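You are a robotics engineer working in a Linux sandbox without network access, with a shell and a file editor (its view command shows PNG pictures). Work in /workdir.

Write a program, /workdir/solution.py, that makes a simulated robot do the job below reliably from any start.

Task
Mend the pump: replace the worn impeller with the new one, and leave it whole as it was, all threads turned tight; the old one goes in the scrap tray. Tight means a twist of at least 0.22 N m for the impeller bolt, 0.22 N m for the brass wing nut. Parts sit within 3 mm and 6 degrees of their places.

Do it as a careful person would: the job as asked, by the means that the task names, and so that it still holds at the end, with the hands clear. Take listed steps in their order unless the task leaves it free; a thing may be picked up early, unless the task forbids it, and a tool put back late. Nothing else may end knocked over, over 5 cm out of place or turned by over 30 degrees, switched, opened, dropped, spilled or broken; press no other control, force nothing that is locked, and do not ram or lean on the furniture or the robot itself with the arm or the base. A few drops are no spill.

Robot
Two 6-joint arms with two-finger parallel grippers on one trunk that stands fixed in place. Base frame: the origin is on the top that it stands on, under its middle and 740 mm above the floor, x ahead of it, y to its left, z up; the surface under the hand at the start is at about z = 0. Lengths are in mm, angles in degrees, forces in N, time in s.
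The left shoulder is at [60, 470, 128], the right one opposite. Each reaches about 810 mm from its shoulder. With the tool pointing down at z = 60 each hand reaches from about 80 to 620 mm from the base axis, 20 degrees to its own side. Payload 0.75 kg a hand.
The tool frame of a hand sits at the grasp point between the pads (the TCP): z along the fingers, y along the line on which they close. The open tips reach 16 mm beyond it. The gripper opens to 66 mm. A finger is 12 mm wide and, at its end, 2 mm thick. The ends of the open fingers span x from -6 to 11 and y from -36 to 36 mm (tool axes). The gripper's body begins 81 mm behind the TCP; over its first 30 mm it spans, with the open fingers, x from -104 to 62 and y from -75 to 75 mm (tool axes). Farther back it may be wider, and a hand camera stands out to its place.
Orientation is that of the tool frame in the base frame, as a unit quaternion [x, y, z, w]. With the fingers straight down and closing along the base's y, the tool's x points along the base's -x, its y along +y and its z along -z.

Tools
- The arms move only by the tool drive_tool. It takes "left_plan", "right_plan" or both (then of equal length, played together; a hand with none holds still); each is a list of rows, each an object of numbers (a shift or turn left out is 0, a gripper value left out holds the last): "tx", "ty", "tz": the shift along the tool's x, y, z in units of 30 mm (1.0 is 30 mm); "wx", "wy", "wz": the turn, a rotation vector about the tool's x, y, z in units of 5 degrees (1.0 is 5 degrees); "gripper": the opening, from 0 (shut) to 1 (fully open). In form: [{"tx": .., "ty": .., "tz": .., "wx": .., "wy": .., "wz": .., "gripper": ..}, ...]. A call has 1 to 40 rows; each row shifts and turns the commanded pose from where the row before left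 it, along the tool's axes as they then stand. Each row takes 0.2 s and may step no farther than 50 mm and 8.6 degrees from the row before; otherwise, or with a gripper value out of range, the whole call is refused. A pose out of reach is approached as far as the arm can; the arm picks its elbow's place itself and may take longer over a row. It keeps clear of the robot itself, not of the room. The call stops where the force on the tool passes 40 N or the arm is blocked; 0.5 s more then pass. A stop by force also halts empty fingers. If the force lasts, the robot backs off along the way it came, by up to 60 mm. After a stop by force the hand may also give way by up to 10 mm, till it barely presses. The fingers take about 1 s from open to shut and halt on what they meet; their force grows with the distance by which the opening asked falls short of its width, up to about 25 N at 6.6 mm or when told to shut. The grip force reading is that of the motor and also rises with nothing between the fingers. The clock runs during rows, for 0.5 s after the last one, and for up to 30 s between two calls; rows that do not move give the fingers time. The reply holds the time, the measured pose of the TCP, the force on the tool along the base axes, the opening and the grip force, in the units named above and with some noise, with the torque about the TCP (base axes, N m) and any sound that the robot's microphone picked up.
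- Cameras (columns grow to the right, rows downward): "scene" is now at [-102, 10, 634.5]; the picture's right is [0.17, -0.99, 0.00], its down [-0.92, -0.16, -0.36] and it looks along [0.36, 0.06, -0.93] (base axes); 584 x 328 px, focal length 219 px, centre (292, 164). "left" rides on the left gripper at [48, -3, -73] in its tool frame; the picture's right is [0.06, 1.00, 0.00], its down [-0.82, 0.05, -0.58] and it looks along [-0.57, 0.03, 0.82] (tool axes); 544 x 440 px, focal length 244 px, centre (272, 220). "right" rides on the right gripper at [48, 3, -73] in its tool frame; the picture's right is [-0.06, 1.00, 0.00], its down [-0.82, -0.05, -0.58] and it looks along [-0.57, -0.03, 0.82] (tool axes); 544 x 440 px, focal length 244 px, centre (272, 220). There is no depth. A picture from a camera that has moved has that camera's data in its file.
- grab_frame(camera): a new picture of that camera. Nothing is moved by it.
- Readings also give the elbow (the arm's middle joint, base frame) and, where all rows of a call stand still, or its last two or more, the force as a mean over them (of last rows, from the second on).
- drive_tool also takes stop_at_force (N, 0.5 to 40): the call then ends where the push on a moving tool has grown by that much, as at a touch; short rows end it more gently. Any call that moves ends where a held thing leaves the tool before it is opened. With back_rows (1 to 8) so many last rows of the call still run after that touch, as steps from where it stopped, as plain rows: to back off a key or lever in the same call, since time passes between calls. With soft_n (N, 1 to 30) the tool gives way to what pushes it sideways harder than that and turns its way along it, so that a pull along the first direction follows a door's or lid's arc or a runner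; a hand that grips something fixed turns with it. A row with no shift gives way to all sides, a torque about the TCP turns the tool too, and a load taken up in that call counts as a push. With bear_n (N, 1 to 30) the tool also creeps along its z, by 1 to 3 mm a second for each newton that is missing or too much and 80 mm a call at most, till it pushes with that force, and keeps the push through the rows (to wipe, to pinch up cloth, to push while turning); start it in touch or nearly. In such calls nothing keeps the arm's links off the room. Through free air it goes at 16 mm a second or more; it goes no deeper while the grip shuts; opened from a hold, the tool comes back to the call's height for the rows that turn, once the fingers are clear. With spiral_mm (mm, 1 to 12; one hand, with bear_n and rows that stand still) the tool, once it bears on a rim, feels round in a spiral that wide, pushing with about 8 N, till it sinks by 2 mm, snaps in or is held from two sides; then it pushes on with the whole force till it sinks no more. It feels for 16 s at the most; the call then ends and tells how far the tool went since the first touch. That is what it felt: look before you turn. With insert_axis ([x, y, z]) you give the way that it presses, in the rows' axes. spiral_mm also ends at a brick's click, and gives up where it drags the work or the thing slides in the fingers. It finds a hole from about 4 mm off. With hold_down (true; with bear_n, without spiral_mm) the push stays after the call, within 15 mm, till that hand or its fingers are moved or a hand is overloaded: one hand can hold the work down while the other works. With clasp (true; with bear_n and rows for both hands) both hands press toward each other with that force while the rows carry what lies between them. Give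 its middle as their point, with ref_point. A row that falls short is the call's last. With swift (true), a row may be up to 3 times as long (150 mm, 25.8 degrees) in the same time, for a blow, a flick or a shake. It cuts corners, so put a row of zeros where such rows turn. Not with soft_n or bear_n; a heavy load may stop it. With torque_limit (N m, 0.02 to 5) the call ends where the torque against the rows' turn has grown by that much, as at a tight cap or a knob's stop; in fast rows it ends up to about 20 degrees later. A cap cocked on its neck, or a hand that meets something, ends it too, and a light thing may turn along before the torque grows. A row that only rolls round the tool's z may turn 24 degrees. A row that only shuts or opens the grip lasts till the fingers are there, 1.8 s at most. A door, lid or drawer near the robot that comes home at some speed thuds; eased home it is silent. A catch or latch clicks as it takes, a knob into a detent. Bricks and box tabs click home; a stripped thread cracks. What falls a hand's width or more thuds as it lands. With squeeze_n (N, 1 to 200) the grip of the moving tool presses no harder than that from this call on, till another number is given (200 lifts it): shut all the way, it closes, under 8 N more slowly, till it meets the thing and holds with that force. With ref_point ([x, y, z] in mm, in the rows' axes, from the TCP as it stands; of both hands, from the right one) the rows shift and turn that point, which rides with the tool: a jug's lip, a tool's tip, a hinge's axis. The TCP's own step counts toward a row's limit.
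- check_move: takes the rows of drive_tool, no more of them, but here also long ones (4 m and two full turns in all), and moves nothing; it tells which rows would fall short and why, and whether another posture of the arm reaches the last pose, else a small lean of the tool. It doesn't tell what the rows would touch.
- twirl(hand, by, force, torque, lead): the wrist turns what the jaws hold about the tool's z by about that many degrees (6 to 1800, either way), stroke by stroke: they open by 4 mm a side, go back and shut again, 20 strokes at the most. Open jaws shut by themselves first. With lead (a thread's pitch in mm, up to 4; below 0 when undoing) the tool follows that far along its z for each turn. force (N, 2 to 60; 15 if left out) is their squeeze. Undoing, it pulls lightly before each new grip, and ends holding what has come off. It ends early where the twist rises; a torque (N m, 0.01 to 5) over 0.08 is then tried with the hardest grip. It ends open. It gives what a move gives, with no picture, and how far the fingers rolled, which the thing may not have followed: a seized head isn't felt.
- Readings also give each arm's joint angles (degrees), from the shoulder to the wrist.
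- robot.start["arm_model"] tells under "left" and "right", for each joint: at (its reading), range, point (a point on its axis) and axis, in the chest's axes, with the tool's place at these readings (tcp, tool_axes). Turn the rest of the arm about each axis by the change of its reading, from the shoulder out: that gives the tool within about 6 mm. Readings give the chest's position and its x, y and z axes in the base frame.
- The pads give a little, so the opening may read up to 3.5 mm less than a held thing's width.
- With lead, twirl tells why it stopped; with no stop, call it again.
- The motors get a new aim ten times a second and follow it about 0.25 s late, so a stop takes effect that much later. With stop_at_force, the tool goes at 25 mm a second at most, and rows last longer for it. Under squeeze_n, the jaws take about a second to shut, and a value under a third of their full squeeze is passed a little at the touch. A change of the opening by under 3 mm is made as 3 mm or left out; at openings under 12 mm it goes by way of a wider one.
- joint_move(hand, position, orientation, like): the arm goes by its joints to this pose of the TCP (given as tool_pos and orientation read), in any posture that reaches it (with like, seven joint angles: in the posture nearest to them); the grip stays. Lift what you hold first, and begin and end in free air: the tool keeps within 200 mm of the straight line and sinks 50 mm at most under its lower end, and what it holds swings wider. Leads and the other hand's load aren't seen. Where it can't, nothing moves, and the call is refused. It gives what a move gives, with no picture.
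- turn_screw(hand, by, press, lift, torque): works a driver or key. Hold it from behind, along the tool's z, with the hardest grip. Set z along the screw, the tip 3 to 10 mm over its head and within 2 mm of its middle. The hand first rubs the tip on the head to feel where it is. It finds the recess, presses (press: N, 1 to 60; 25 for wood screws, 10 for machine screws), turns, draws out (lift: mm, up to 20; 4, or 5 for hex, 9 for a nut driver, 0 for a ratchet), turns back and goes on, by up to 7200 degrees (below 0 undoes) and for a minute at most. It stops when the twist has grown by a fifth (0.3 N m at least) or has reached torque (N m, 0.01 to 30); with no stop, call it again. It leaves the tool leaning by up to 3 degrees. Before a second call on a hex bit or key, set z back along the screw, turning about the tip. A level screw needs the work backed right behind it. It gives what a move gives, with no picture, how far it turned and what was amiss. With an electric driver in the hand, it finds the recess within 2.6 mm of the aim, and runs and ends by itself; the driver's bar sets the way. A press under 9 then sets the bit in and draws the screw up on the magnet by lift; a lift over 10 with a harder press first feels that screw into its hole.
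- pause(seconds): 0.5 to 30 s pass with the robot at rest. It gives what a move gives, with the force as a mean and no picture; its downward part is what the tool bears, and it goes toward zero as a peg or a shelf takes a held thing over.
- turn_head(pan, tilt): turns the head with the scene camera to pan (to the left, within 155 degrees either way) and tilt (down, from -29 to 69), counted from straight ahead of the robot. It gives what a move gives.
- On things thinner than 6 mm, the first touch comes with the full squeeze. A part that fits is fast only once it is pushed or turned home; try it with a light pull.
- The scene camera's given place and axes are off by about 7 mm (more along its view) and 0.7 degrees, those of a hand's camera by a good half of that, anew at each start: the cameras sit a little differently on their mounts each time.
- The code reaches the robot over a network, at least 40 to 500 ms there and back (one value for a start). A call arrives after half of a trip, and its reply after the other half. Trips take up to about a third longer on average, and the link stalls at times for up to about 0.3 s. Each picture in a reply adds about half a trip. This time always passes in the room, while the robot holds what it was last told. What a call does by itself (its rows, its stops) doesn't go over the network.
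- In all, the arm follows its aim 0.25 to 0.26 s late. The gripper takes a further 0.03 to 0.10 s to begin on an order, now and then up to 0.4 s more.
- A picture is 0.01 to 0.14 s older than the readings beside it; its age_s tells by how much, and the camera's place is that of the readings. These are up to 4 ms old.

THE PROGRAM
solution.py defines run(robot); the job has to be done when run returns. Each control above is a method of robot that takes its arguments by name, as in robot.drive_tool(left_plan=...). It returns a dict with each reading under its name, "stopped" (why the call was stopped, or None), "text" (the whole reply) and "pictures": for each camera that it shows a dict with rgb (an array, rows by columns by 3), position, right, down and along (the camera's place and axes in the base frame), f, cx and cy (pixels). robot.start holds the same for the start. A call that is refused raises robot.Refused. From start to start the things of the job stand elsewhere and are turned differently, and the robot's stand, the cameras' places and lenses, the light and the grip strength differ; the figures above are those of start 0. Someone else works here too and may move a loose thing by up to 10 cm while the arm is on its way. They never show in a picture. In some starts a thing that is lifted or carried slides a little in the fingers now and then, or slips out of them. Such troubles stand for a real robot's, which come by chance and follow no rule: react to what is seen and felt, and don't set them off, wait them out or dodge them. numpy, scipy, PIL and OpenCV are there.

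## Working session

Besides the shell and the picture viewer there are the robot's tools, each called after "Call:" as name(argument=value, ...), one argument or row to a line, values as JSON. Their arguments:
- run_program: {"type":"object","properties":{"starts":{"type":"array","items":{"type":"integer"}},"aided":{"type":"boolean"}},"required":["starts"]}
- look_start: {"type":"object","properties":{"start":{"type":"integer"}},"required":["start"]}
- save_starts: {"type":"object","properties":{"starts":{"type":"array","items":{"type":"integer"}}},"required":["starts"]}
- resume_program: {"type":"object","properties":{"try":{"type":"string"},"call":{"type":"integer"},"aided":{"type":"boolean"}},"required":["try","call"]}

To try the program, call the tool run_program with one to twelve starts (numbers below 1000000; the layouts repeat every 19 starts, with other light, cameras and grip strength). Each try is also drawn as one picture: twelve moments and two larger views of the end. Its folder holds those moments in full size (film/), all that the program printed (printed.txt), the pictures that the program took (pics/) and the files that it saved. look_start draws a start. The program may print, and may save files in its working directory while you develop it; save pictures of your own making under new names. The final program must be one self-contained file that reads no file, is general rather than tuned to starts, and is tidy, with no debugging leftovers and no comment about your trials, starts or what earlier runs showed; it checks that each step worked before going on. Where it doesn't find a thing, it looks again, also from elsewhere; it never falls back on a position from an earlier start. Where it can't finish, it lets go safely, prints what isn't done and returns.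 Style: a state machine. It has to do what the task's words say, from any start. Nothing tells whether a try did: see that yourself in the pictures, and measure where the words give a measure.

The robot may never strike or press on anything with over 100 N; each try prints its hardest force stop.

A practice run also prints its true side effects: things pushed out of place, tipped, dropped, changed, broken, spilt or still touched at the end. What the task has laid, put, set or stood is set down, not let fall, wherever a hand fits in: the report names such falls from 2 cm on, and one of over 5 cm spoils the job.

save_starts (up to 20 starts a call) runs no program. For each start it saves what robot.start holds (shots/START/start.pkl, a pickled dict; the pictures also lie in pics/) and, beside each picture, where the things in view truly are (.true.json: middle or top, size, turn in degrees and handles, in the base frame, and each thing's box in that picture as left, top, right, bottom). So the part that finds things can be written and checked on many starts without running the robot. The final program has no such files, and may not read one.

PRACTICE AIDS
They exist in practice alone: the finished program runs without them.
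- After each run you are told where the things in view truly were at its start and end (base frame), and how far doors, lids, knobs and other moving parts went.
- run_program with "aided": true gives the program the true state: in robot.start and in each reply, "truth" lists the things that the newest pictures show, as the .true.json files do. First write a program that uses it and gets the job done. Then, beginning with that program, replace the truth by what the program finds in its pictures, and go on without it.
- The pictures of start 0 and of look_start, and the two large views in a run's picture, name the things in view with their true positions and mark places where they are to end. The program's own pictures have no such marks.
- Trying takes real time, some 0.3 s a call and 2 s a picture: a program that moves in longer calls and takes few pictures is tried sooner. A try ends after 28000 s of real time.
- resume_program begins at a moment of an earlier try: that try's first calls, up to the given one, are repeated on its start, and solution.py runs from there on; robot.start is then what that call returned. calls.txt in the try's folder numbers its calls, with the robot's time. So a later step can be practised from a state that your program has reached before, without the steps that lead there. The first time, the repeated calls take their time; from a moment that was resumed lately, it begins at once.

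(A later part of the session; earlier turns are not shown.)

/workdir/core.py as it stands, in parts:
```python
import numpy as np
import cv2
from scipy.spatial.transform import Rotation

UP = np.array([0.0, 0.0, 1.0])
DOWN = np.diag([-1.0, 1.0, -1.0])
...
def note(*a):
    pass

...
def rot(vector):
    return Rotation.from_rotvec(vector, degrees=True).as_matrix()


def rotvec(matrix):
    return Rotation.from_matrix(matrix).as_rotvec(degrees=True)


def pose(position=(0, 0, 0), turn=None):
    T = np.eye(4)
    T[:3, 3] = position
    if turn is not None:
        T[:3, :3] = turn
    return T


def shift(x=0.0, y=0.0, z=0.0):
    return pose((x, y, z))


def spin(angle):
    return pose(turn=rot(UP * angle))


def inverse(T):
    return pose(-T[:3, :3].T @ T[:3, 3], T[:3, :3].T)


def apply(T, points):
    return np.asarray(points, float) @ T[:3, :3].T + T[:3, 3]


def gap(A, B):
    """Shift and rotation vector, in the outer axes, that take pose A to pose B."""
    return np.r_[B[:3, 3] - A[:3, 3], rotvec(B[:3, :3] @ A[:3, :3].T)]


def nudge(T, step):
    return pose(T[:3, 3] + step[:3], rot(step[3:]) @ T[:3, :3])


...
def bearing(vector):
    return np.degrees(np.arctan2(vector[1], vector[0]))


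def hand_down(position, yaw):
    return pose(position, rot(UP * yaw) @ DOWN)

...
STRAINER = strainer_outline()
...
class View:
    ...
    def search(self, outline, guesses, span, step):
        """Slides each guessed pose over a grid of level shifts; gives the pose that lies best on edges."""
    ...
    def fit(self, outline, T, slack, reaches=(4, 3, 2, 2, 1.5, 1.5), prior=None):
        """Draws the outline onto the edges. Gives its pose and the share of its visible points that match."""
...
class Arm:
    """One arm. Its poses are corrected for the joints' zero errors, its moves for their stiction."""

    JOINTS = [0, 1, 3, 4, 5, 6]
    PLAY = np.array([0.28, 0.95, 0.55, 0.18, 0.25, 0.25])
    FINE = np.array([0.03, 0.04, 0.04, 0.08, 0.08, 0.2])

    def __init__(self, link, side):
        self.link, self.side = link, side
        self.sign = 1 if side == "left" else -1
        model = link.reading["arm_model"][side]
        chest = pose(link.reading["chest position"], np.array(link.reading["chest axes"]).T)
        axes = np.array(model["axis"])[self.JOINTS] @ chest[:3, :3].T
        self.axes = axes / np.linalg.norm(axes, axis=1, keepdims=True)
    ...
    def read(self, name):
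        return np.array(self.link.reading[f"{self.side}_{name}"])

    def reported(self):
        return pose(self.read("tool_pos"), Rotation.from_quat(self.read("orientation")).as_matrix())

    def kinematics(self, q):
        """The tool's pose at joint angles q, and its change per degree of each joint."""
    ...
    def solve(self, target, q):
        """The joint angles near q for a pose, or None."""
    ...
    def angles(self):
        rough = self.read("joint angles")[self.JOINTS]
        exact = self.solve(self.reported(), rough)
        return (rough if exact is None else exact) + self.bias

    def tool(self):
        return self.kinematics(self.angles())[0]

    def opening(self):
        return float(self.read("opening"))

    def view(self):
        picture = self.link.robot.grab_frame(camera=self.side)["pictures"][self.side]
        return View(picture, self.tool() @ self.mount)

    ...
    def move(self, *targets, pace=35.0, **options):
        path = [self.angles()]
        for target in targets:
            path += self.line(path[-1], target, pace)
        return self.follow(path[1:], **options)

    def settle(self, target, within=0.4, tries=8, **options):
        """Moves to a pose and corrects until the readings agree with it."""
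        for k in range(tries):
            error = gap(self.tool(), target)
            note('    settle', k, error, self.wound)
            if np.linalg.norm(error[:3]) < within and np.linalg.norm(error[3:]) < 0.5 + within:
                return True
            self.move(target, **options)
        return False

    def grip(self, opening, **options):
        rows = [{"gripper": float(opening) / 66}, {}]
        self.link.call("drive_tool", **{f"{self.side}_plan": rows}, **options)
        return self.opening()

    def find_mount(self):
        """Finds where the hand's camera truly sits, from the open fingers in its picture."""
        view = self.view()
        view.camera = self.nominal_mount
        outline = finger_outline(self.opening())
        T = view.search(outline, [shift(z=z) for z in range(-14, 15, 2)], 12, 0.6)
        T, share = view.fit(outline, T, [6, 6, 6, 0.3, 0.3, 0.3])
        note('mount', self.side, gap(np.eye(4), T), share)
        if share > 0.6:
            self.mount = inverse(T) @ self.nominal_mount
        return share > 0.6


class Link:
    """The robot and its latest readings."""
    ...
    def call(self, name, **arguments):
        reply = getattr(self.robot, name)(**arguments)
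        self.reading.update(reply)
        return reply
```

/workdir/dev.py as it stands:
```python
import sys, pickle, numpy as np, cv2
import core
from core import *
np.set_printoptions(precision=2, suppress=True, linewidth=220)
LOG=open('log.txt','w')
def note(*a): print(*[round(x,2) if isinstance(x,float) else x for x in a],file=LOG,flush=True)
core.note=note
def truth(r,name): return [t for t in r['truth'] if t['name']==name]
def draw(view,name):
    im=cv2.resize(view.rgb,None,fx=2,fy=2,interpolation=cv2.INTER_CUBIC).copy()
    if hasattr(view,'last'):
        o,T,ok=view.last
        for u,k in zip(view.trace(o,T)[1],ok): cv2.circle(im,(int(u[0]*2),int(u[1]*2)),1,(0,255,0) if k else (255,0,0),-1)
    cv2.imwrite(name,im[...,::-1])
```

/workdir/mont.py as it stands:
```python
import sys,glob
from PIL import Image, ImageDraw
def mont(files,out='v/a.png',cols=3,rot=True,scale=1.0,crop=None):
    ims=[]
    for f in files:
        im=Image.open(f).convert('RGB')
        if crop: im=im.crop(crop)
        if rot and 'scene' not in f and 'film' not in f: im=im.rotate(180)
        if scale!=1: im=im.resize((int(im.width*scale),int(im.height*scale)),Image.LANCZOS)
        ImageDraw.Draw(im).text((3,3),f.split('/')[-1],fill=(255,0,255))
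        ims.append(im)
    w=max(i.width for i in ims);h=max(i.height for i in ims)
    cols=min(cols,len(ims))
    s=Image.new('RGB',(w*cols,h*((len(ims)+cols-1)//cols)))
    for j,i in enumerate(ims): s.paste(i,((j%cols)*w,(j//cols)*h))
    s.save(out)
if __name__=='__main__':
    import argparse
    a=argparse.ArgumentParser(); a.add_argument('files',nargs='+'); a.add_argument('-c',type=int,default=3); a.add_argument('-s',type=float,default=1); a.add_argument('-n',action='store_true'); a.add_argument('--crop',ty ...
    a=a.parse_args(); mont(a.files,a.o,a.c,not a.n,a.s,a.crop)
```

```bash
cd /workdir; python3 - <<'EOF'
s=open('core.py').read()
s=s.replace("""PLAY = np.array([0.28, 0.95, 0.55, 0.18, 0.25, 0.25])
    FINE = np.array([0.03, 0.04, 0.04, 0.08, 0.08, 0.2])""","""PLAY = np.array([0.15, 0.8, 0.38, 0.15, 0.15, 0.12])
    FINE = np.array([0.06, 0.08, 0.08, 0.12, 0.12, 0.3])""")
s=s.replace("""        rough = self.read("joint angles")[self.JOINTS]
        exact = self.solve(self.reported(), rough)
        return (rough if exact is None else exact) + self.bias
""","""        \"\"\"The true joint angles: the rounded readings, refined by the reported pose, plus the zero errors.\"\"\"
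        q = self.read("joint angles")[self.JOINTS]
        T, J = self.kinematics(q)
        weighted = J.T / np.repeat([0.06, 0.04], 3) ** 2
        return q + np.linalg.solve(weighted @ J + np.eye(6) / 0.04 ** 2, weighted @ gap(T, self.reported())) + self.bias
""")
s=s.replace("import cv2\n","import cv2\nfrom scipy.optimize import least_squares\n")
s+='''

class Survey:
    """Works out the pump's place and the joints' zero errors from the hands' sightings of the pump."""

    def __init__(self, arms, guess):
        self.arms, self.guess, self.pump = arms, guess, guess
        self.sightings = []

    def add(self, arm, seen):
        self.sightings.append((self.arms.index(arm), arm.angles() - arm.bias, inverse(arm.tool()) @ seen))
        spread = np.r_[np.tile([0.7, 0.7, 0.7, 2.5, 2.5, 2.5], 2), 8, 8, 0.7, 4]

        def pump_at(x):
            return nudge(self.guess, np.r_[x[12:15], 0, 0, x[15]])

        def misfit(x):
            errors = [gap(self.arms[k].kinematics(q + x[6 * k:6 * k + 6])[0] @ relative, pump_at(x))
                      for k, q, relative in self.sightings]
            return np.r_[(np.array(errors) / np.repeat([0.7, 0.25], 3)).ravel(), x / spread]

        x = least_squares(misfit, np.zeros(16), method="lm").x
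        self.pump = pump_at(x)
        for k, each in enumerate(self.arms):
            each.bias = x[6 * k:6 * k + 6]
        note('survey', x, 'res', misfit(x)[:-16].reshape(-1, 6)[-1] * np.repeat([0.7, 0.25], 3))
'''
open('core.py','w').write(s)
EOF
cat >> dev.py <<'EOF'
def dump(name,link,arms,sv,**extra):
    pickle.dump(dict(arms=[{k:v for k,v in a.__dict__.items() if k!='link'} for a in arms],sv={k:v for k,v in sv.__dict__.items() if k!='arms'},**extra),open(name,'wb'))
def load(path,robot):
    d=pickle.load(open(path,'rb')); link=Link(robot); arms=[]
    for s in d['arms']:
        a=Arm.__new__(Arm); a.__dict__.update(s); a.link=link; a.wound=np.zeros(6); arms.append(a)
    sv=Survey.__new__(Survey); sv.__dict__.update(d['sv']); sv.arms=arms
    return link,arms,sv,d
def see(a,T,outline=None,span=24,zs=(-12,-6,0,6,12),yaws=(-3,0,3)):
    v=a.view()
    T=v.search(STRAINER[::2],[shift(z=z)@T@spin(y) for z in zs for y in yaws],span,1.5)
    T,share=v.fit(STRAINER,T,[30,30,30,5,5,5]); note('seen',share,T[:3,3],rotvec(T[:3,:3])); return T
def state(a): 
    r=a.link.reading; note('  st',a.tool()[:3,3],'F',a.read('contact_force'),'M',a.read('ft_torque'),'op',a.opening(),'gf',a.read('grip_force'),'j6',a.angles()[5],'t',r['t'],r['stopped'])
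def extra(r):
    note('  TEXT',[l for l in r['text'].split('\n') if not l.startswith(('left_','right_','chest','head pan','t:'))])
def prelude(robot):
    link=Link(robot); L,R=Arm(link,'left'),Arm(link,'right')
    c=np.array(truth(robot.start,'pump strainer')[0]['centre']); c[2]=142
    sv=Survey([L,R],pose(c)@spin(90))
    R.move(hand_down([330,-300,250],0)); L.move(hand_down([200,250,250],0))
    R.move(hand_down([380,-300,100],60)); L.move(hand_down([190,300,100],-90))
    L.find_mount(); R.find_mount()
    R.move(hand_down([330,-300,250],0)); L.move(hand_down([200,250,250],0))
    for a in (R,L):
        for d,z,y in ((80,110,-90),(50,65,-30)):
            a.move(hand_down(c+[0,a.sign*d,z],a.sign*y),rest=2); sv.add(a,see(a,sv.pump))
        a.move(hand_down([200,300*a.sign,250],-45*a.sign))
    return link,L,R,sv
EOF
cat > solution.py <<'EOF'
import sys; sys.path.insert(0,'/workdir')
from dev import *
def run(robot):
    link,L,R,sv=prelude(robot); a=L
    n=apply(sv.pump,[62,0,0])
    a.settle(hand_down(n+[0,0,50],-90),1); P=see(a,sv.pump,span=6,zs=(0,),yaws=(0,))
    G=P@hand_down([62,0,18],180)
    a.grip(40)
    a.settle(G); P=see(a,sv.pump,span=6,zs=(0,),yaws=(0,)); note('nut in tool',apply(inverse(a.tool())@P,[62,0,0]))
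    G=P@hand_down([62,0,18],180); a.settle(G); state(a)
    dump('state.pkl',link,[L,R],sv,G=G)
    a.grip(0); state(a); a.view()
    for k in range(3):
        r=link.call('twirl',hand='left',by=-180,force=25,lead=-1.25); state(a); extra(r)
        v=robot.grab_frame(camera='left'); note(truth(v,'brass wing nut'))
EOF
```

```text
(no output)
```

Call:
run_program(
  starts=[14],
  aided=true,
)

```text
start 14: the program ran to its end; ended at 273 s after 43 calls; force stops 0; side effects: none; picture: runs/008_start14/film.png
truly, at the start (base frame, mm): new impeller middle [122.0, -127.0, 10.0], turned -100.0 degrees; pump strainer middle [190.0, 50.0, 134.0], turned -90.0 degrees; brass wing nut middle [190.0, 112.0, 154.0], turned -90.0 degrees; brass wing nut middle [190.0, -12.0, 154.0], turned -90.0 degrees; worn impeller middle [190.0, 50.0, 108.0], turned -90.0 degrees; scrap tray top [63.0, -282.0, 4.0], turned 75.0 degrees; yellow hex key middle [259.0, -186.0, 62.0], turned 0.0 degrees; leaflet middle [446.0, 203.0, 133.0], turned -88.0 degrees; scrap tray middle [63.0, -282.0, 15.0], turned -105.0 degrees
truly, at the end (base frame, mm): new impeller middle [122.0, -127.0, 10.0], turned -100.0 degrees; pump strainer middle [190.0, 50.0, 134.0], turned -90.0 degrees; brass wing nut middle [190.0, 112.0, 155.0], turned -83.0 degrees; brass wing nut middle [190.0, -12.0, 154.0], turned -90.0 degrees; worn impeller middle [190.0, 50.0, 108.0], turned -90.0 degrees; scrap tray top [63.0, -282.0, 4.0], turned 75.0 degrees; yellow hex key middle [259.0, -186.0, 62.0], turned 0.0 degrees; leaflet middle [446.0, 203.0, 133.0], turned -88.0 degrees; scrap tray middle [63.0, -282.0, 15.0], turned -105.0 degrees
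```

```bash
cd /workdir; cat runs/008_start14/log.txt | tr -s ' ' | cut -c1-420; tail -22 runs/008_start14/calls.txt | tr '\n' ';'; python3 mont.py $(ls runs/008_start14/pics/*left.png | tail -6)
```

```text
mount left [-1.16 2.15 0.89 -0.11 0.18 0.42] 1.0
mount right [-1.08 -0.87 -3.2 0.03 -0.08 -0.01] 1.0
seen 0.64 [196.53 43.5 140.31] [-1.33 1.35 88. ]
survey [-0. -0. 0. -0. -0. -0. 0.22 0.02 0.04 0.46 -1.68 -0.74 3.54 3.26 0.04 -0.9 ] res [-0.03 -0.02 -0.04 0.04 -0.02 0. ]
seen 0.66 [192.73 52.92 141.5 ] [-0.02 -0.26 89.27]
survey [ 0. 0. 0. 0. 0. 0. 0.14 -0.03 0.04 0.54 -1.53 -1.43 2.49 2.31 0.06 -0.2 ] res [ 0.24 0.14 0.22 -0.07 0.06 -0.08]
seen 0.71 [188.74 47.86 140.35] [ 0.02 -0.73 88.35]
survey [-0.81 -0.52 0.35 0.5 0.03 0.8 0.07 -0.27 0.36 0.54 -1.55 -1.62 2.6 0.82 0.23 -0.08] res [ 0.04 0.21 -0.08 -0.16 0.04 0. ]
seen 0.67 [192.47 50.31 142.77] [-0.51 0.56 89.74]
survey [-0.77 -0.38 0.19 0.41 0.32 0.73 0.13 -0.22 0.31 0.54 -1.55 -1.38 2.39 1.21 0.14 -0.27] res [ 0.03 0.35 -0.28 0.39 -0.03 0.1 ]
 settle 0 [ -7.48 -185.49 -57.91 0.92 -0.41 -45.17] [-1. -1. 1. 1. 1. -1.]
 settle 1 [ 1.99 -2.83 2.57 -0.75 0.05 -0.25] [ 1. 1. -1. -1. -1. -1.]
 settle 2 [-0.27 0.97 0.23 -0.08 -0.13 0.35] [-1. 1. -1. 1. -1. -1.]
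 settle 3 [ 0.21 0.03 1.43 -0.01 -0.33 0.07] [-0.13 -1. 1. -1. -1. 1. ]
 settle 4 [-0.56 0.1 -0.07 0.07 0.07 -0.15] [ 1. -0.99 -0.99 -1. -0.45 1. ]
seen 0.75 [192.32 51.2 141.19] [ 0.15 -0.15 89.63]
 settle 0 [ -0.69 0.5 -34.28 0.51 0.27 -0.49] [ 1. -0.99 -0.99 -1. -0.45 1. ]
 settle 1 [-0.26 0.51 -4.6 0.31 0.09 -0.2 ] [ 1. 1. 1. -1. -1. -1.]
 settle 2 [-0.06 -0.31 -0.3 0.13 0.01 0.02] [ 1. 1. 1. -1. -1. -0.42]
 settle 3 [ 0.01 -0.16 -0.33 -0.1 -0.06 0.04] [ 1. 0.96 -0.73 -1. -1. 0.04]
seen 0.56 [192.53 50.77 142.92] [ 0. -0.11 89.62]
nut in tool [-0.62 0.25 16.73]
 settle 0 [ 0.2 -0.56 1.27 -0.22 -0.13 0.03] [ 1. 0.96 -0.73 -1. -1. 0.04]
 settle 1 [-0.1 0.42 1.19 0.02 0.03 -0.05] [ 0.88 -1. -1. -0.87 -1. -0.55]
 settle 2 [0.1 0.52 1. 0.04 0.03 0.28] [ 0.57 -1. -1. -0.79 1. 1. ]
 settle 3 [ 0.4 0.22 0.79 -0.01 -0.14 0.34] [ 0.55 -1. -1. -1. 1. 1. ]
 settle 4 [-0.26 0. 0.52 -0.06 0.04 -0.24] [ 0.58 -1. -1. -0.58 1. 1. ]
 settle 5 [-0.27 -0.09 0.39 -0.02 0.08 -0.23] [ 0.58 -1. -1. -0.02 1. -1. ]
 settle 6 [ 0.16 -0.39 0.21 -0.08 -0.09 0.24] [ 0.75 -1. -1. -0.38 0.59 -1. ]
 settle 7 [ 0.11 -0.35 -0.01 -0.13 0.14 -0.27] [ 0.17 -0.97 -1. 0.79 0.15 -1. ]
 st [192.82 113.1 161. ] F [ 0.3 -1.3 -5.9] M [-0.26 -0.04 -0.05] op 40.0 gf 0.0 j6 -20.36 t 54.4 None
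 st [192.78 113.53 161.38] F [-0.7 0.4 -5.4] M [-0.11 -0.22 -0.02] op 14.8 gf 32.4 j6 -20.38 t 55.9 None
 st [192.85 114.51 161.39] F [-0.9 -0.2 -1. ] M [0.01 0.09 0.01] op 66.0 gf 0.0 j6 166.32 t 120.1 None
 TEXT ['fingers rolled: -172.0', 'strokes: 4']
[{'name': 'brass wing nut', 'centre': [190.0, 112.0, 155.0], 'size': [39.0, 16.0, 24.0], 'yaw': 66.0, 'tilt': 0, 'foot_top_z': [143.0, 167.0]}, {'name': 'brass wing nut', 'centre': [190.0, -12.0, 154.0], 'size': [39.0, 16.0, 24.0], 'yaw': -90.0, 'tilt': 0, 'foot_top_z': [142.0, 166.0]}]
 st [194.09 111.27 161.28] F [0.1 0.3 0. ] M [-0.04 0.05 0.01] op 66.0 gf 0.0 j6 175.82 t 197.1 None
 TEXT ['fingers rolled: -172.0', 'strokes: 4']
[{'name': 'brass wing nut', 'centre': [190.0, 112.0, 155.0], 'size': [39.0, 16.0, 24.0], 'yaw': -97.0, 'tilt': 0, 'foot_top_z': [143.0, 167.0]}, {'name': 'brass wing nut', 'centre': [190.0, -12.0, 154.0], 'size': [39.0, 16.0, 24.0], 'yaw': -90.0, 'tilt': 0, 'foot_top_z': [142.0, 166.0]}]
 st [195.85 111.7 162.9 ] F [-0.2 -2.2 1.6] M [0.22 0.16 0.05] op 65.6 gf 0.0 j6 176.13 t 273.0 None
 TEXT ['fingers rolled: -16.0', 'strokes: 3']
[{'name': 'brass wing nut', 'centre': [190.0, 112.0, 155.0], 'size': [39.0, 16.0, 24.0], 'yaw': -83.0, 'tilt': 0, 'foot_top_z': [143.0, 167.0]}, {'name': 'brass wing nut', 'centre': [190.0, -12.0, 154.0], 'size': [39.0, 16.0, 24.0], 'yaw': -90.0, 'tilt': 0, 'foot_top_z': [142.0, 166.0]}]
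22 43.4 s drive_tool;23 43.6 s grab_frame;24 45.2 s drive_tool;25 46.1 s drive_tool;26 47.0 s drive_tool;27 47.9 s drive_tool;28 48.0 s grab_frame;29 49.0 s drive_tool;30 49.9 s drive_tool;31 50.8 s drive_tool;32 51.7 s drive_tool;33 52.6 s drive_tool;34 53.5 s drive_tool;35 54.4 s drive_tool;36 55.9 s drive_tool;37 56.1 s grab_frame;38 120.1 s twirl;39 120.2 s grab_frame;40 197.1 s twirl;41 197.3 s grab_frame;42 273.0 s twirl;43 273.1 s grab_frame;
```

View /workdir/v/a.png

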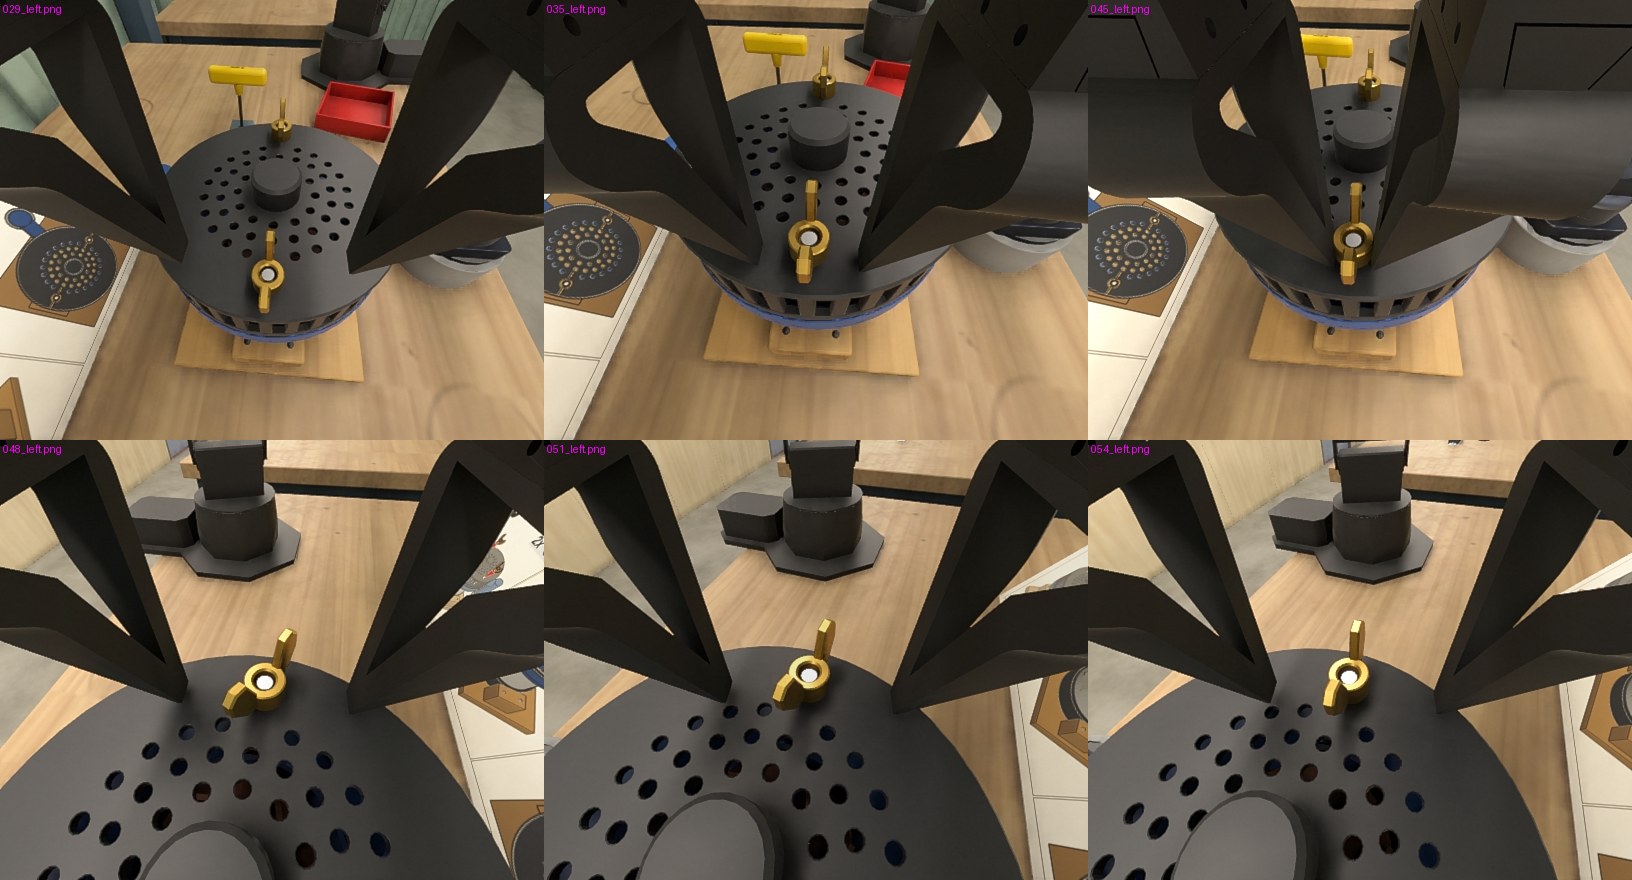

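```bash
cd /workdir; python3 - <<'EOF'
s=open('core.py').read()
s=s.replace('''    def find_mount(self):''','''    def roll(self, angle, pace=20.0, rest=0, **options):
        """Rolls the hand about its own axis, anticlockwise as seen from above. Gives how far it went."""
        count = int(np.ceil(abs(angle) / pace))
        before = self.angles()[5]
        self.link.call("drive_tool", **{f"{self.side}_plan": [{"wz": -angle / count / 5}] * count + [{}] * rest}, **options)
        self.wound[5] = np.sign(angle) * self.sign
        return (self.angles()[5] - before) * self.sign

    def find_mount(self):''')
s=s.replace("            note('    settle', k, error, self.wound)\n","")
s=s.replace("""                return True
            self.move(target, **options)
        return False""","""                break
            self.move(target, **options)
        note('    settle', k, gap(self.tool(), target))""")
open('core.py','w').write(s)
EOF
cat > solution.py <<'EOF'
import sys; sys.path.insert(0,'/workdir')
from dev import *
def run(robot):
    link,(L,R),sv,d=load('/workdir/runs/008_start14/state.pkl',robot); a=L; G=d['G']
    for k in range(20):
        a.grip(0); state(a)
        note('rolled',a.roll(30,pace=5)); state(a);extra(link.reading)
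        note('rolled',a.roll(150)); state(a)
        v=robot.grab_frame(camera='left'); t=truth(v,'brass wing nut')[0]; note(k,t['centre'],t['yaw'],t['tilt'])
        T=a.tool(); a.move(shift(z=5)@T); note('pull',gap(T,a.tool())); state(a)
        if gap(T,a.tool())[2]>3.5: break
        a.move(T); a.grip(52); a.roll(-180); a.settle(shift(z=t['centre'][2]-154)@G,0.7,tries=3)
    a.move(shift(z=15)@a.tool()); v=robot.grab_frame(camera='left'); note(truth(v,'brass wing nut')[0])
EOF
```

```text
(no output)
```

Call:
resume_program(
  try="runs/008_start14",
  call=35,
  aided=true,
)

```text
start 14: the program ran to its end; ended at 222 s after 125 calls; force stops 0; side effects: pump nut0 is still touched; picture: runs/009_start14/film.png
truly, at the start (base frame, mm): new impeller middle [122.0, -127.0, 10.0], turned -100.0 degrees; pump strainer middle [190.0, 50.0, 134.0], turned -90.0 degrees; brass wing nut middle [190.0, 112.0, 154.0], turned -90.0 degrees; brass wing nut middle [190.0, -12.0, 154.0], turned -90.0 degrees; worn impeller middle [190.0, 50.0, 108.0], turned -90.0 degrees; scrap tray top [63.0, -282.0, 4.0], turned 75.0 degrees; yellow hex key middle [259.0, -186.0, 62.0], turned 0.0 degrees; leaflet middle [446.0, 203.0, 133.0], turned -88.0 degrees; scrap tray middle [63.0, -282.0, 15.0], turned -105.0 degrees
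truly, at the end (base frame, mm): new impeller middle [122.0, -127.0, 10.0], turned -100.0 degrees; pump strainer middle [190.0, 50.0, 134.0], turned -90.0 degrees; brass wing nut middle [190.0, 112.0, 161.0], turned -88.0 degrees; brass wing nut middle [190.0, -12.0, 154.0], turned -90.0 degrees; worn impeller middle [190.0, 50.0, 108.0], turned -90.0 degrees; scrap tray top [63.0, -282.0, 4.0], turned 75.0 degrees; yellow hex key middle [259.0, -186.0, 62.0], turned 0.0 degrees; scrap tray middle [63.0, -282.0, 15.0], turned -105.0 degrees; leaflet middle [446.0, 203.0, 133.0], turned -88.0 degrees
```

```bash
cd /workdir; cat runs/009_start14/log.txt | tr -s ' ' | cut -c1-200 | head -28;  grep -E "^[0-9]|pull" runs/009_start14/log.txt | tr -s ' ' | paste - - ; tail -3 runs/009_start14/log.txt
```

```text
 st [192.96 113.35 161.19] F [-0.3 1. -4.8] M [-0.14 -0.2 -0.02] op 14.8 gf 32.7 j6 -20.42 t 55.9 None
rolled 28.9
 st [192.78 113.28 161.5 ] F [ 2.5 -5.2 -0.6] M [ 0.18 -0.07 -0.25] op 14.6 gf 32.6 j6 8.48 t 57.8 None
 TEXT ["left joints allow a turn about the tool's z of: [180.0, -160.0]"]
rolled 150.25
 st [192.78 113.15 162.01] F [ 3.2 -4.6 0.2] M [ 0.13 0.25 -0.04] op 14.6 gf 33.1 j6 158.73 t 60.1 None
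0 [190.0, 112.0, 155.0] 64.0 0
pull [ 0.02 0.19 0.31 0.07 -0.02 0.62]
 st [192.8 113.34 162.31] F [ 0.3 4.3 -20.4] M [-0.44 -0.13 -0.05] op 14.8 gf 33.5 j6 159.36 t 61.3 None
 settle 2 [ 0.56 -0.61 2.29 -0.5 -0.16 0.1 ]
 st [192.89 113.81 159.82] F [ 1.5 -8.4 0.6] M [ 0.27 -0.08 -0.02] op 14.6 gf 32.4 j6 -20.71 t 70.7 None
rolled 29.87
 st [192.69 113.8 159.91] F [ 1.6 -5.8 -0.1] M [ 0.2 0.19 -0.05] op 14.6 gf 33.2 j6 9.16 t 72.6 None
 TEXT ["left joints allow a turn about the tool's z of: [180.0, -160.0]"]
rolled 149.66
 st [192.79 112.84 160.59] F [ 1.3 -5.5 -1.1] M [-0.14 0.05 -0.06] op 14.6 gf 33.4 j6 158.82 t 74.9 None
1 [190.0, 112.0, 155.0] -116.0 0
pull [0.02 0.08 0.22 0.04 0.03 0.58]
 st [192.81 112.92 160.81] F [ -1. 4.6 -17. ] M [-0.48 -0.16 -0.06] op 14.6 gf 33.4 j6 159.39 t 76.0 None
 settle 2 [ 0.1 0.51 -0.02 0.07 -0.02 0.31]
 st [192.89 112.64 162.11] F [ 4.3 -13.5 -0.1] M [ 0.28 0.07 -0.03] op 14.6 gf 33.2 j6 -20.7 t 84.4 None
rolled 29.63
 st [193.38 112.75 162.21] F [ 3.2 -9.4 0.5] M [-0.11 0.12 -0.06] op 14.6 gf 33.1 j6 8.93 t 86.3 None
 TEXT ["left joints allow a turn about the tool's z of: [180.0, -160.0]"]
rolled 149.73
 st [192.89 114.22 162.72] F [ 2.1 -6.4 2. ] M [-0.14 -0.11 -0.08] op 14.6 gf 32.5 j6 158.66 t 88.5 None
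2 [190.0, 112.0, 156.0] 64.0 0
pull [-0.01 -0. 0.09 -0. -0.01 0.36]
0 [190.0, 112.0, 155.0] 64.0 0	pull [ 0.02 0.19 0.31 0.07 -0.02 0.62]
1 [190.0, 112.0, 155.0] -116.0 0	pull [0.02 0.08 0.22 0.04 0.03 0.58]
2 [190.0, 112.0, 156.0] 64.0 0	pull [-0.01 -0. 0.09 -0. -0.01 0.36]
3 [190.0, 112.0, 156.0] -116.0 0	pull [-0.01 0.19 0.3 0.07 0.04 0.32]
4 [190.0, 112.0, 157.0] 64.0 0	pull [-0.02 -0.02 0.01 -0.03 0.02 0.37]
5 [190.0, 112.0, 158.0] -117.0 0	pull [ 0.01 0. 0.09 -0.01 0.01 0.54]
6 [190.0, 112.0, 158.0] 63.0 0	pull [-0.01 0.1 0.48 0.05 0.03 0.5 ]
7 [190.0, 112.0, 159.0] -118.0 0	pull [-0.18 0.33 2.3 0.26 -0.07 0.48]
8 [190.0, 112.0, 160.0] 62.0 0	pull [0.09 0.29 0.72 0.11 0.1 0.4 ]
9 [190.0, 112.0, 160.0] -118.0 0	pull [-0.09 -0.01 0.13 0. -0.02 0.48]
10 [190.0, 112.0, 161.0] 62.0 0	pull [0.03 0.1 0.93 0.08 0. 0.57]
11 [190.0, 112.0, 161.0] -118.0 0	pull [0.29 0.61 3.7 0.32 0.01 0.35]
pull [0.29 0.61 3.7  0.32 0.01 0.35]
  st [192.95 114.69 171.39] F [ -4.8  15.6 -23.4] M [-0.31 -0.05 -0.03] op 15.0 gf 32.4 j6 158.87 t 220.3 None
{'name': 'brass wing nut', 'centre': [190.0, 112.0, 161.0], 'size': [39.0, 16.0, 24.0], 'yaw': -88.0, 'tilt': 0, 'foot_top_z': [149.0, 174.0]}
```

```bash
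cd /workdir; grep -A1 "pull" runs/009_start14/log.txt | grep st | tr -s ' '; grep -B1 -E "^[0-9]" runs/009_start14/log.txt | grep " st" | tr -s ' '|cut -c1-70; python3 mont.py $(ls runs/009_start14/pics/*left.png | tail -13 | sed -n '1p;11p;13p') --crop 170 110 390 270 -s 2.4
```

```text
 st [192.8 113.34 162.31] F [ 0.3 4.3 -20.4] M [-0.44 -0.13 -0.05] op 14.8 gf 33.5 j6 159.36 t 61.3 None
 st [192.81 112.92 160.81] F [ -1. 4.6 -17. ] M [-0.48 -0.16 -0.06] op 14.6 gf 33.4 j6 159.39 t 76.0 None
 st [192.88 114.22 162.81] F [ -3.9 4.8 -22.8] M [-0.35 -0.21 -0.06] op 14.6 gf 32.9 j6 159.02 t 89.7 None
 st [192.8 112.76 163.4 ] F [ 0.4 4.9 -16.5] M [-0.5 -0.14 -0.03] op 14.6 gf 33.1 j6 159.55 t 104.5 None
 st [193.04 115.27 164.8 ] F [ 1.1 5.9 -12.8] M [-0.15 0.02 -0.03] op 14.6 gf 32.8 j6 159.2 t 119.3 None
 st [192.8 112.34 163.3 ] F [ -0.3 5.2 -20. ] M [-0.52 -0.25 -0.08] op 14.6 gf 33.4 j6 158.75 t 133.9 None
 st [192.94 114.55 165.57] F [ -3.7 8.2 -23.3] M [-0.4 -0.12 -0.06] op 14.8 gf 32.8 j6 158.94 t 147.6 None
 st [192.69 114.36 164.8 ] F [ -4.2 10.7 -23.2] M [-0.35 -0.11 -0.06] op 15.0 gf 32.6 j6 159.56 t 162.2 None
 st [192.86 113.96 166.59] F [ -3.6 9.1 -22.8] M [-0.37 -0.27 -0.04] op 15.0 gf 33.3 j6 158.88 t 177.4 None
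 st [192.95 113.96 168.01] F [ -2.5 8.7 -20.9] M [-0.25 -0.18 -0.08] op 14.6 gf 33.1 j6 158.71 t 191.4 None
 st [192.85 114.44 167.9 ] F [ -3. 8.5 -23.9] M [-0.4 -0.1 -0.01] op 14.8 gf 33.6 j6 159.54 t 206.0 None
 st [192.95 114.69 171.39] F [ -4.8 15.6 -23.4] M [-0.31 -0.05 -0.03] op 15.0 gf 32.4 j6 158.87 t 220.3 None
 st [192.78 113.15 162.01] F [ 3.2 -4.6 0.2] M [ 0.13 0.25 -0.04] op 1
 st [192.79 112.84 160.59] F [ 1.3 -5.5 -1.1] M [-0.14 0.05 -0.06] op 
 st [192.89 114.22 162.72] F [ 2.1 -6.4 2. ] M [-0.14 -0.11 -0.08] op 
 st [192.81 112.57 163.11] F [ 3.1 -5.2 -3.3] M [-0.12 0.09 -0.04] op 
 st [193.05 115.29 164.79] F [1. 5.8 0.7] M [-0.2 0.05 -0.07] op 14.6 
 st [192.8 112.34 163.2 ] F [ 3.4 -7.4 -1.6] M [ 0.09 0.02 -0.04] op 1
 st [192.95 114.45 165.08] F [ 0.1 -3.8 2. ] M [-0.19 -0.19 -0.07] op 
 st [192.87 114.03 162.5 ] F [-0.7 -1.2 -0.3] M [-0.34 -0.08 -0.08] op
 st [192.77 113.67 165.86] F [ 0.6 -0.9 9.9] M [-0.14 -0.07 -0.07] op 
 st [193.04 113.97 167.88] F [-3.5 10.9 1.2] M [-0.29 -0.01 -0.06] op 
 st [192.82 114.34 166.97] F [ 4.2 -9.9 2.8] M [ 0.21 0.03 -0.08] op 1
 st [192.66 114.08 167.69] F [ 3.1 -10.5 4. ] M [ 0.15 0.01 -0.07] op 
```

View /workdir/v/a.png

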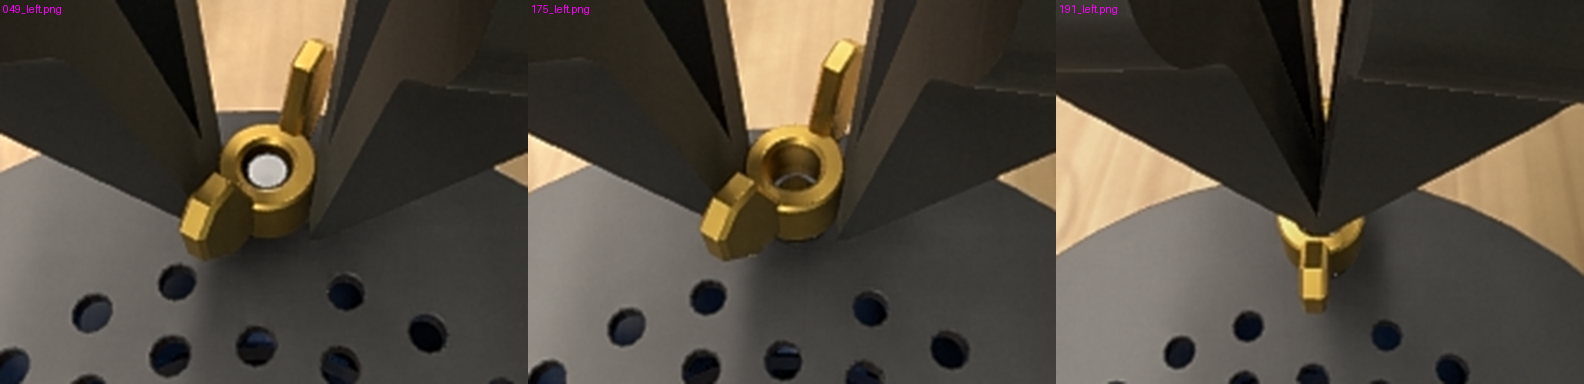

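```bash
cd /workdir; cat > solution.py <<'EOF'
import sys; sys.path.insert(0,'/workdir')
from dev import *
def run(robot):
    link,(L,R),sv,d=load('/workdir/runs/008_start14/state.pkl',robot); a=L; G=d['G']
    for k in range(24):
        a.grip(0); a.roll(180)
        if k>=11:
            v=robot.grab_frame(camera='left'); t=truth(v,'brass wing nut')[0]; note(k,t['centre'],t['yaw'],t['tilt']); state(a); extra(link.reading)
            T=a.tool(); s=a.move(shift(z=2.5)@T,rest=2); note('pull',gap(T,a.tool()),s); state(a)
            if gap(T,a.tool())[2]>1.3 and a.read('contact_force')[2]>-12: break
        a.grip(52); a.roll(-180); 
        if k%2 or k>10: a.settle(shift(z=(k+1)*.625)@G,1.0,tries=3)
    dump('state.pkl',link,[L,R],sv,G=G)
    note(a.move(shift(z=15)@a.tool(),pace=3,stop_at_force=12)); state(a); v=robot.grab_frame(camera='left'); note(truth(v,'brass wing nut')[0])
    a.move(shift(z=15)@a.tool()); a.view()
EOF
```

```text
(no output)
```

Call:
resume_program(
  try="runs/008_start14",
  call=35,
  aided=true,
)

```text
start 14: the program ran to its end; ended at 190 s after 79 calls; force stops 0; side effects: pump nut0 is still touched; picture: runs/010_start14/film.png
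truly, at the start (base frame, mm): new impeller middle [122.0, -127.0, 10.0], turned -100.0 degrees; pump strainer middle [190.0, 50.0, 134.0], turned -90.0 degrees; brass wing nut middle [190.0, 112.0, 154.0], turned -90.0 degrees; brass wing nut middle [190.0, -12.0, 154.0], turned -90.0 degrees; worn impeller middle [190.0, 50.0, 108.0], turned -90.0 degrees; scrap tray top [63.0, -282.0, 4.0], turned 75.0 degrees; yellow hex key middle [259.0, -186.0, 62.0], turned 0.0 degrees; leaflet middle [446.0, 203.0, 133.0], turned -88.0 degrees; scrap tray middle [63.0, -282.0, 15.0], turned -105.0 degrees
truly, at the end (base frame, mm): new impeller middle [122.0, -127.0, 10.0], turned -100.0 degrees; pump strainer middle [190.0, 50.0, 134.0], turned -90.0 degrees; brass wing nut middle [191.0, 113.0, 192.0], turned -119.0 degrees; brass wing nut middle [190.0, -12.0, 154.0], turned -90.0 degrees; worn impeller middle [190.0, 50.0, 108.0], turned -90.0 degrees; scrap tray top [63.0, -282.0, 4.0], turned 75.0 degrees; yellow hex key middle [259.0, -186.0, 62.0], turned 0.0 degrees; scrap tray middle [63.0, -282.0, 15.0], turned -105.0 degrees; leaflet middle [446.0, 203.0, 133.0], turned -88.0 degrees
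```

```bash
cd /workdir; tail -n +6 runs/010_start14/log.txt | tr -s ' ' | grep -v "TEXT \[\]" | cut -c1-200; tail -8 runs/010_start14/calls.txt | tr '\n' ';'; python3 mont.py $(ls runs/010_start14/pics/*left.png | tail -3) --crop 170 60 390 270 -s 2.4
```

```text
11 [190.0, 112.0, 161.0] -120.0 0
 st [192.95 114.42 167.32] F [0.7 3.5 7.7] M [-0.17 -0.14 -0.07] op 14.6 gf 32.7 j6 157.81 t 160.6 None
 TEXT ["left joints allow a turn about the tool's z of: [330.0, -10.0]"]
pull [-0.08 -0.08 0.09 0.06 -0.21 0.95] None
 st [192.87 114.34 167.41] F [ 3.3 -1.9 -10.6] M [ 0.03 0.1 -0.04] op 14.6 gf 33.1 j6 158.92 t 162.1 None
 settle 2 [-1.13 -0.14 -0.8 0.17 0.07 0.14]
12 [190.0, 112.0, 162.0] 61.0 1
 st [192.96 113.79 169.9 ] F [ 0.8 -6.3 0.1] M [-0.09 -0.02 -0.03] op 14.5 gf 33.2 j6 158.74 t 172.9 None
 TEXT ["left joints allow a turn about the tool's z of: [330.0, -10.0]"]
pull [-0.02 0.15 0.42 0.01 0.03 0.64] None
 st [192.94 113.94 170.32] F [ 0.6 -2.1 -5.5] M [-0.34 -0.05 -0.03] op 14.5 gf 33.7 j6 159.35 t 174.5 None
 settle 2 [-0.13 -1.15 1.44 -0.41 -0.07 -0.15]
13 [190.0, 112.0, 162.0] -119.0 1
 st [193.27 113.39 168.5 ] F [-3. 4.3 0. ] M [ 0.17 0.17 -0.02] op 14.6 gf 32.6 j6 158.86 t 185.3 None
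 TEXT ["left joints allow a turn about the tool's z of: [330.0, -10.0]"]
pull [0.46 0.76 1.54 0.18 0.33 0.53] None
 st [193.74 114.15 170.04] F [-1.2 1.3 -6.8] M [-0.12 -0.05 -0.01] op 14.6 gf 33.3 j6 159.11 t 186.9 None
None
 st [193.83 113.9 182.33] F [ 0.8 -0.2 -8.4] M [-0.28 -0.09 0. ] op 14.6 gf 33.2 j6 159.12 t 188.6 None
{'name': 'brass wing nut', 'centre': [191.0, 113.0, 176.0], 'size': [39.0, 16.0, 24.0], 'yaw': -119.0, 'tilt': 2, 'foot_top_z': [164.0, 188.0]}
107 182.8 s drive_tool;108 185.3 s drive_tool;109 185.5 s grab_frame;110 186.9 s drive_tool;111 188.6 s drive_tool;112 188.8 s grab_frame;113 189.8 s drive_tool;114 190.0 s grab_frame;
```

View /workdir/v/a.png

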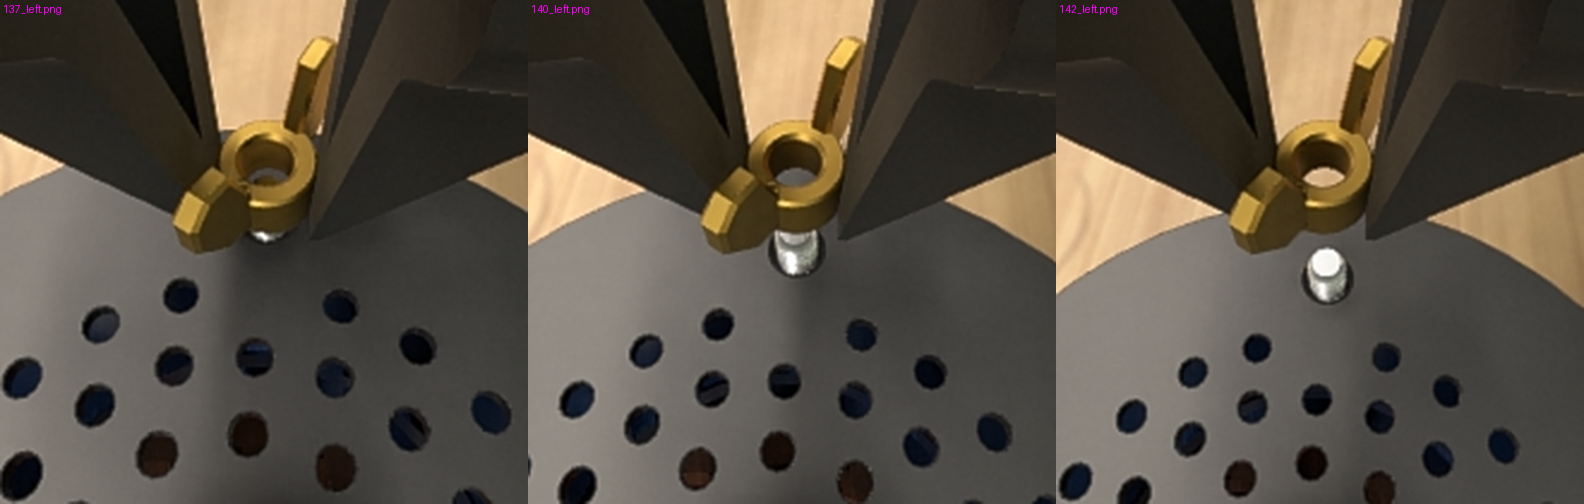

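```bash
cd /workdir
cat >> dev.py <<'EOF'
def names(robot,cam,name):
    v=robot.grab_frame(camera=cam); note(name,[(t['centre'],t['yaw'],t['tilt'],t['foot_top_z']) for t in truth(v,name)])
def touch(a,n=3,rows=8):
    T=a.tool(); r=a.link.call('drive_tool',**{a.side+'_plan':[{}]*rows},bear_n=n); a.wound[:]=0; note('touch',gap(T,a.tool())); state(a); extra(r)
EOF
cat > solution.py <<'EOF'
import sys; sys.path.insert(0,'/workdir')
from dev import *
def run(robot):
    link,(L,R),sv,d=load('/workdir/runs/010_start14/state.pkl',robot); a=L
    y=bearing(-a.tool()[:3,0])
    a.move(hand_down([190,200,200],y),hand_down([60,230,100],y),hand_down([60,230,30],y)); a.settle(hand_down([60,230,24],y),1); touch(a)
    a.grip(40); a.move(shift(z=30)@a.tool()); a.grip(66); names(robot,'left','brass wing nut')
    a.move(hand_down([150,250,250],-45))
    a=R; n=apply(sv.pump,[-62,0,0])
    a.settle(hand_down(n+[0,0,50],-90+180),1); P=see(a,sv.pump,span=6,zs=(0,),yaws=(0,))
    G=P@hand_down([-62,0,18.5],0); a.grip(52); a.settle(G,0.6); state(a); a.roll(-180); state(a)
    for k in range(14):
        if k: a.grip(52); a.roll(-180)
        if k and k%2==0: a.settle(shift(z=k*.625)@G@spin(180),1.0,tries=3)
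        a.grip(0); a.roll(180)
    note(a.move(shift(z=15)@a.tool(),pace=3,stop_at_force=12)); state(a); names(robot,'right','brass wing nut')
    y=bearing(-a.tool()[:3,0])
    a.move(shift(z=20)@a.tool(),hand_down([350,-280,200],y),hand_down([350,-280,30],y)); a.settle(hand_down([350,-280,24],y),1); touch(a)
    a.grip(40); a.move(shift(z=30)@a.tool()); a.grip(66); names(robot,'right','brass wing nut')
    a.move(hand_down([330,-280,250],y))
    a=L; c=sv.pump[:3,3]
    a.settle(hand_down(c+[0,0,60],-90),1); P=see(a,sv.pump,span=6,zs=(0,),yaws=(0,))
    G=P@hand_down([0,0,19],180); a.settle(G,0.6); a.grip(0); state(a); a.view()
    for k in range(5):
        note(a.move(shift(z=10)@a.tool(),pace=4)); state(a)
    names(robot,'left','pump strainer')
    a.move(shift(z=20)@a.tool(),hand_down([185,260,225],-90),hand_down([185,260,70],-90)); a.settle(hand_down([185,260,58],-90),1); touch(a)
    a.grip(66); a.move(shift(z=40)@a.tool()); names(robot,'left','pump strainer')
    a.move(hand_down([185,260,230],-90))
    for dd,z,y in ((60,90,-90),(0,50,-90),(0,40,0),(0,40,90),(0,10,90)):
        a.settle(hand_down(c+[0,dd,z],y),1,tries=3); shot(a)
    a.move(hand_down(c+[0,0,60],90)); a.move(hand_down([230,100,250],0))
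    for y in (0,-90):
        a.move(hand_down([230,100,250],y)); R.move(pose([230,-90,330],rot([0,0,90])@rot([0,-50,0])@DOWN)); shot(R)
    R.move(hand_down([300,-280,300],45))
    dump('state.pkl',link,[L,R],sv,shots=SH)
SH=[]
def shot(a):
    v=a.link.robot.grab_frame(camera=a.side); SH.append((v['pictures'][a.side],a.tool()@a.mount,a.tool(),v.get('truth')))
EOF
```

```text
(no output)
```

Call:
resume_program(
  try="runs/010_start14",
  call=114,
  aided=true,
)

```text
start 14: the program crashed; ended at 190 s after 0 calls; force stops 0; side effects: pump nut0 is still touched; picture: runs/011_start14/film.png
truly, at the start (base frame, mm): new impeller middle [122.0, -127.0, 10.0], turned -100.0 degrees; pump strainer middle [190.0, 50.0, 134.0], turned -90.0 degrees; brass wing nut middle [190.0, 112.0, 154.0], turned -90.0 degrees; brass wing nut middle [190.0, -12.0, 154.0], turned -90.0 degrees; worn impeller middle [190.0, 50.0, 108.0], turned -90.0 degrees; scrap tray top [63.0, -282.0, 4.0], turned 75.0 degrees; yellow hex key middle [259.0, -186.0, 62.0], turned 0.0 degrees; leaflet middle [446.0, 203.0, 133.0], turned -88.0 degrees; scrap tray middle [63.0, -282.0, 15.0], turned -105.0 degrees
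truly, at the end (base frame, mm): new impeller middle [122.0, -127.0, 10.0], turned -100.0 degrees; pump strainer middle [190.0, 50.0, 134.0], turned -90.0 degrees; brass wing nut middle [191.0, 113.0, 192.0], turned -119.0 degrees; brass wing nut middle [190.0, -12.0, 154.0], turned -90.0 degrees; worn impeller middle [190.0, 50.0, 108.0], turned -90.0 degrees; scrap tray top [63.0, -282.0, 4.0], turned 75.0 degrees; yellow hex key middle [259.0, -186.0, 62.0], turned 0.0 degrees; scrap tray middle [63.0, -282.0, 15.0], turned -105.0 degrees; leaflet middle [446.0, 203.0, 133.0], turned -88.0 degrees
Traceback (most recent call last):
  File "solution.py", line 6, in run
    a.move(hand_down([190,200,200],y),hand_down([60,230,100],y),hand_down([60,230,30],y)); a.settle(hand_down([60,230,24],y),1); touch(a)
    ~~~~~~^^^^^^^^^^^^^^^^^^^^^^^^^^^^^^^^^^^^^^^^^^^^^^^^^^^^^^^^^^^^^^^^^^^^^^^^^^^^^^^
  File "/workdir/core.py", line 320, in move
    path += self.line(path[-1], target, pace)
            ~~~~~~~~~^^^^^^^^^^^^^^^^^^^^^^^^
  File "/workdir/core.py", line 283, in line
    raise Trouble(f"a place is out of the {self.side} arm's reach")
core.Trouble: a place is out of the left arm's reach
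```

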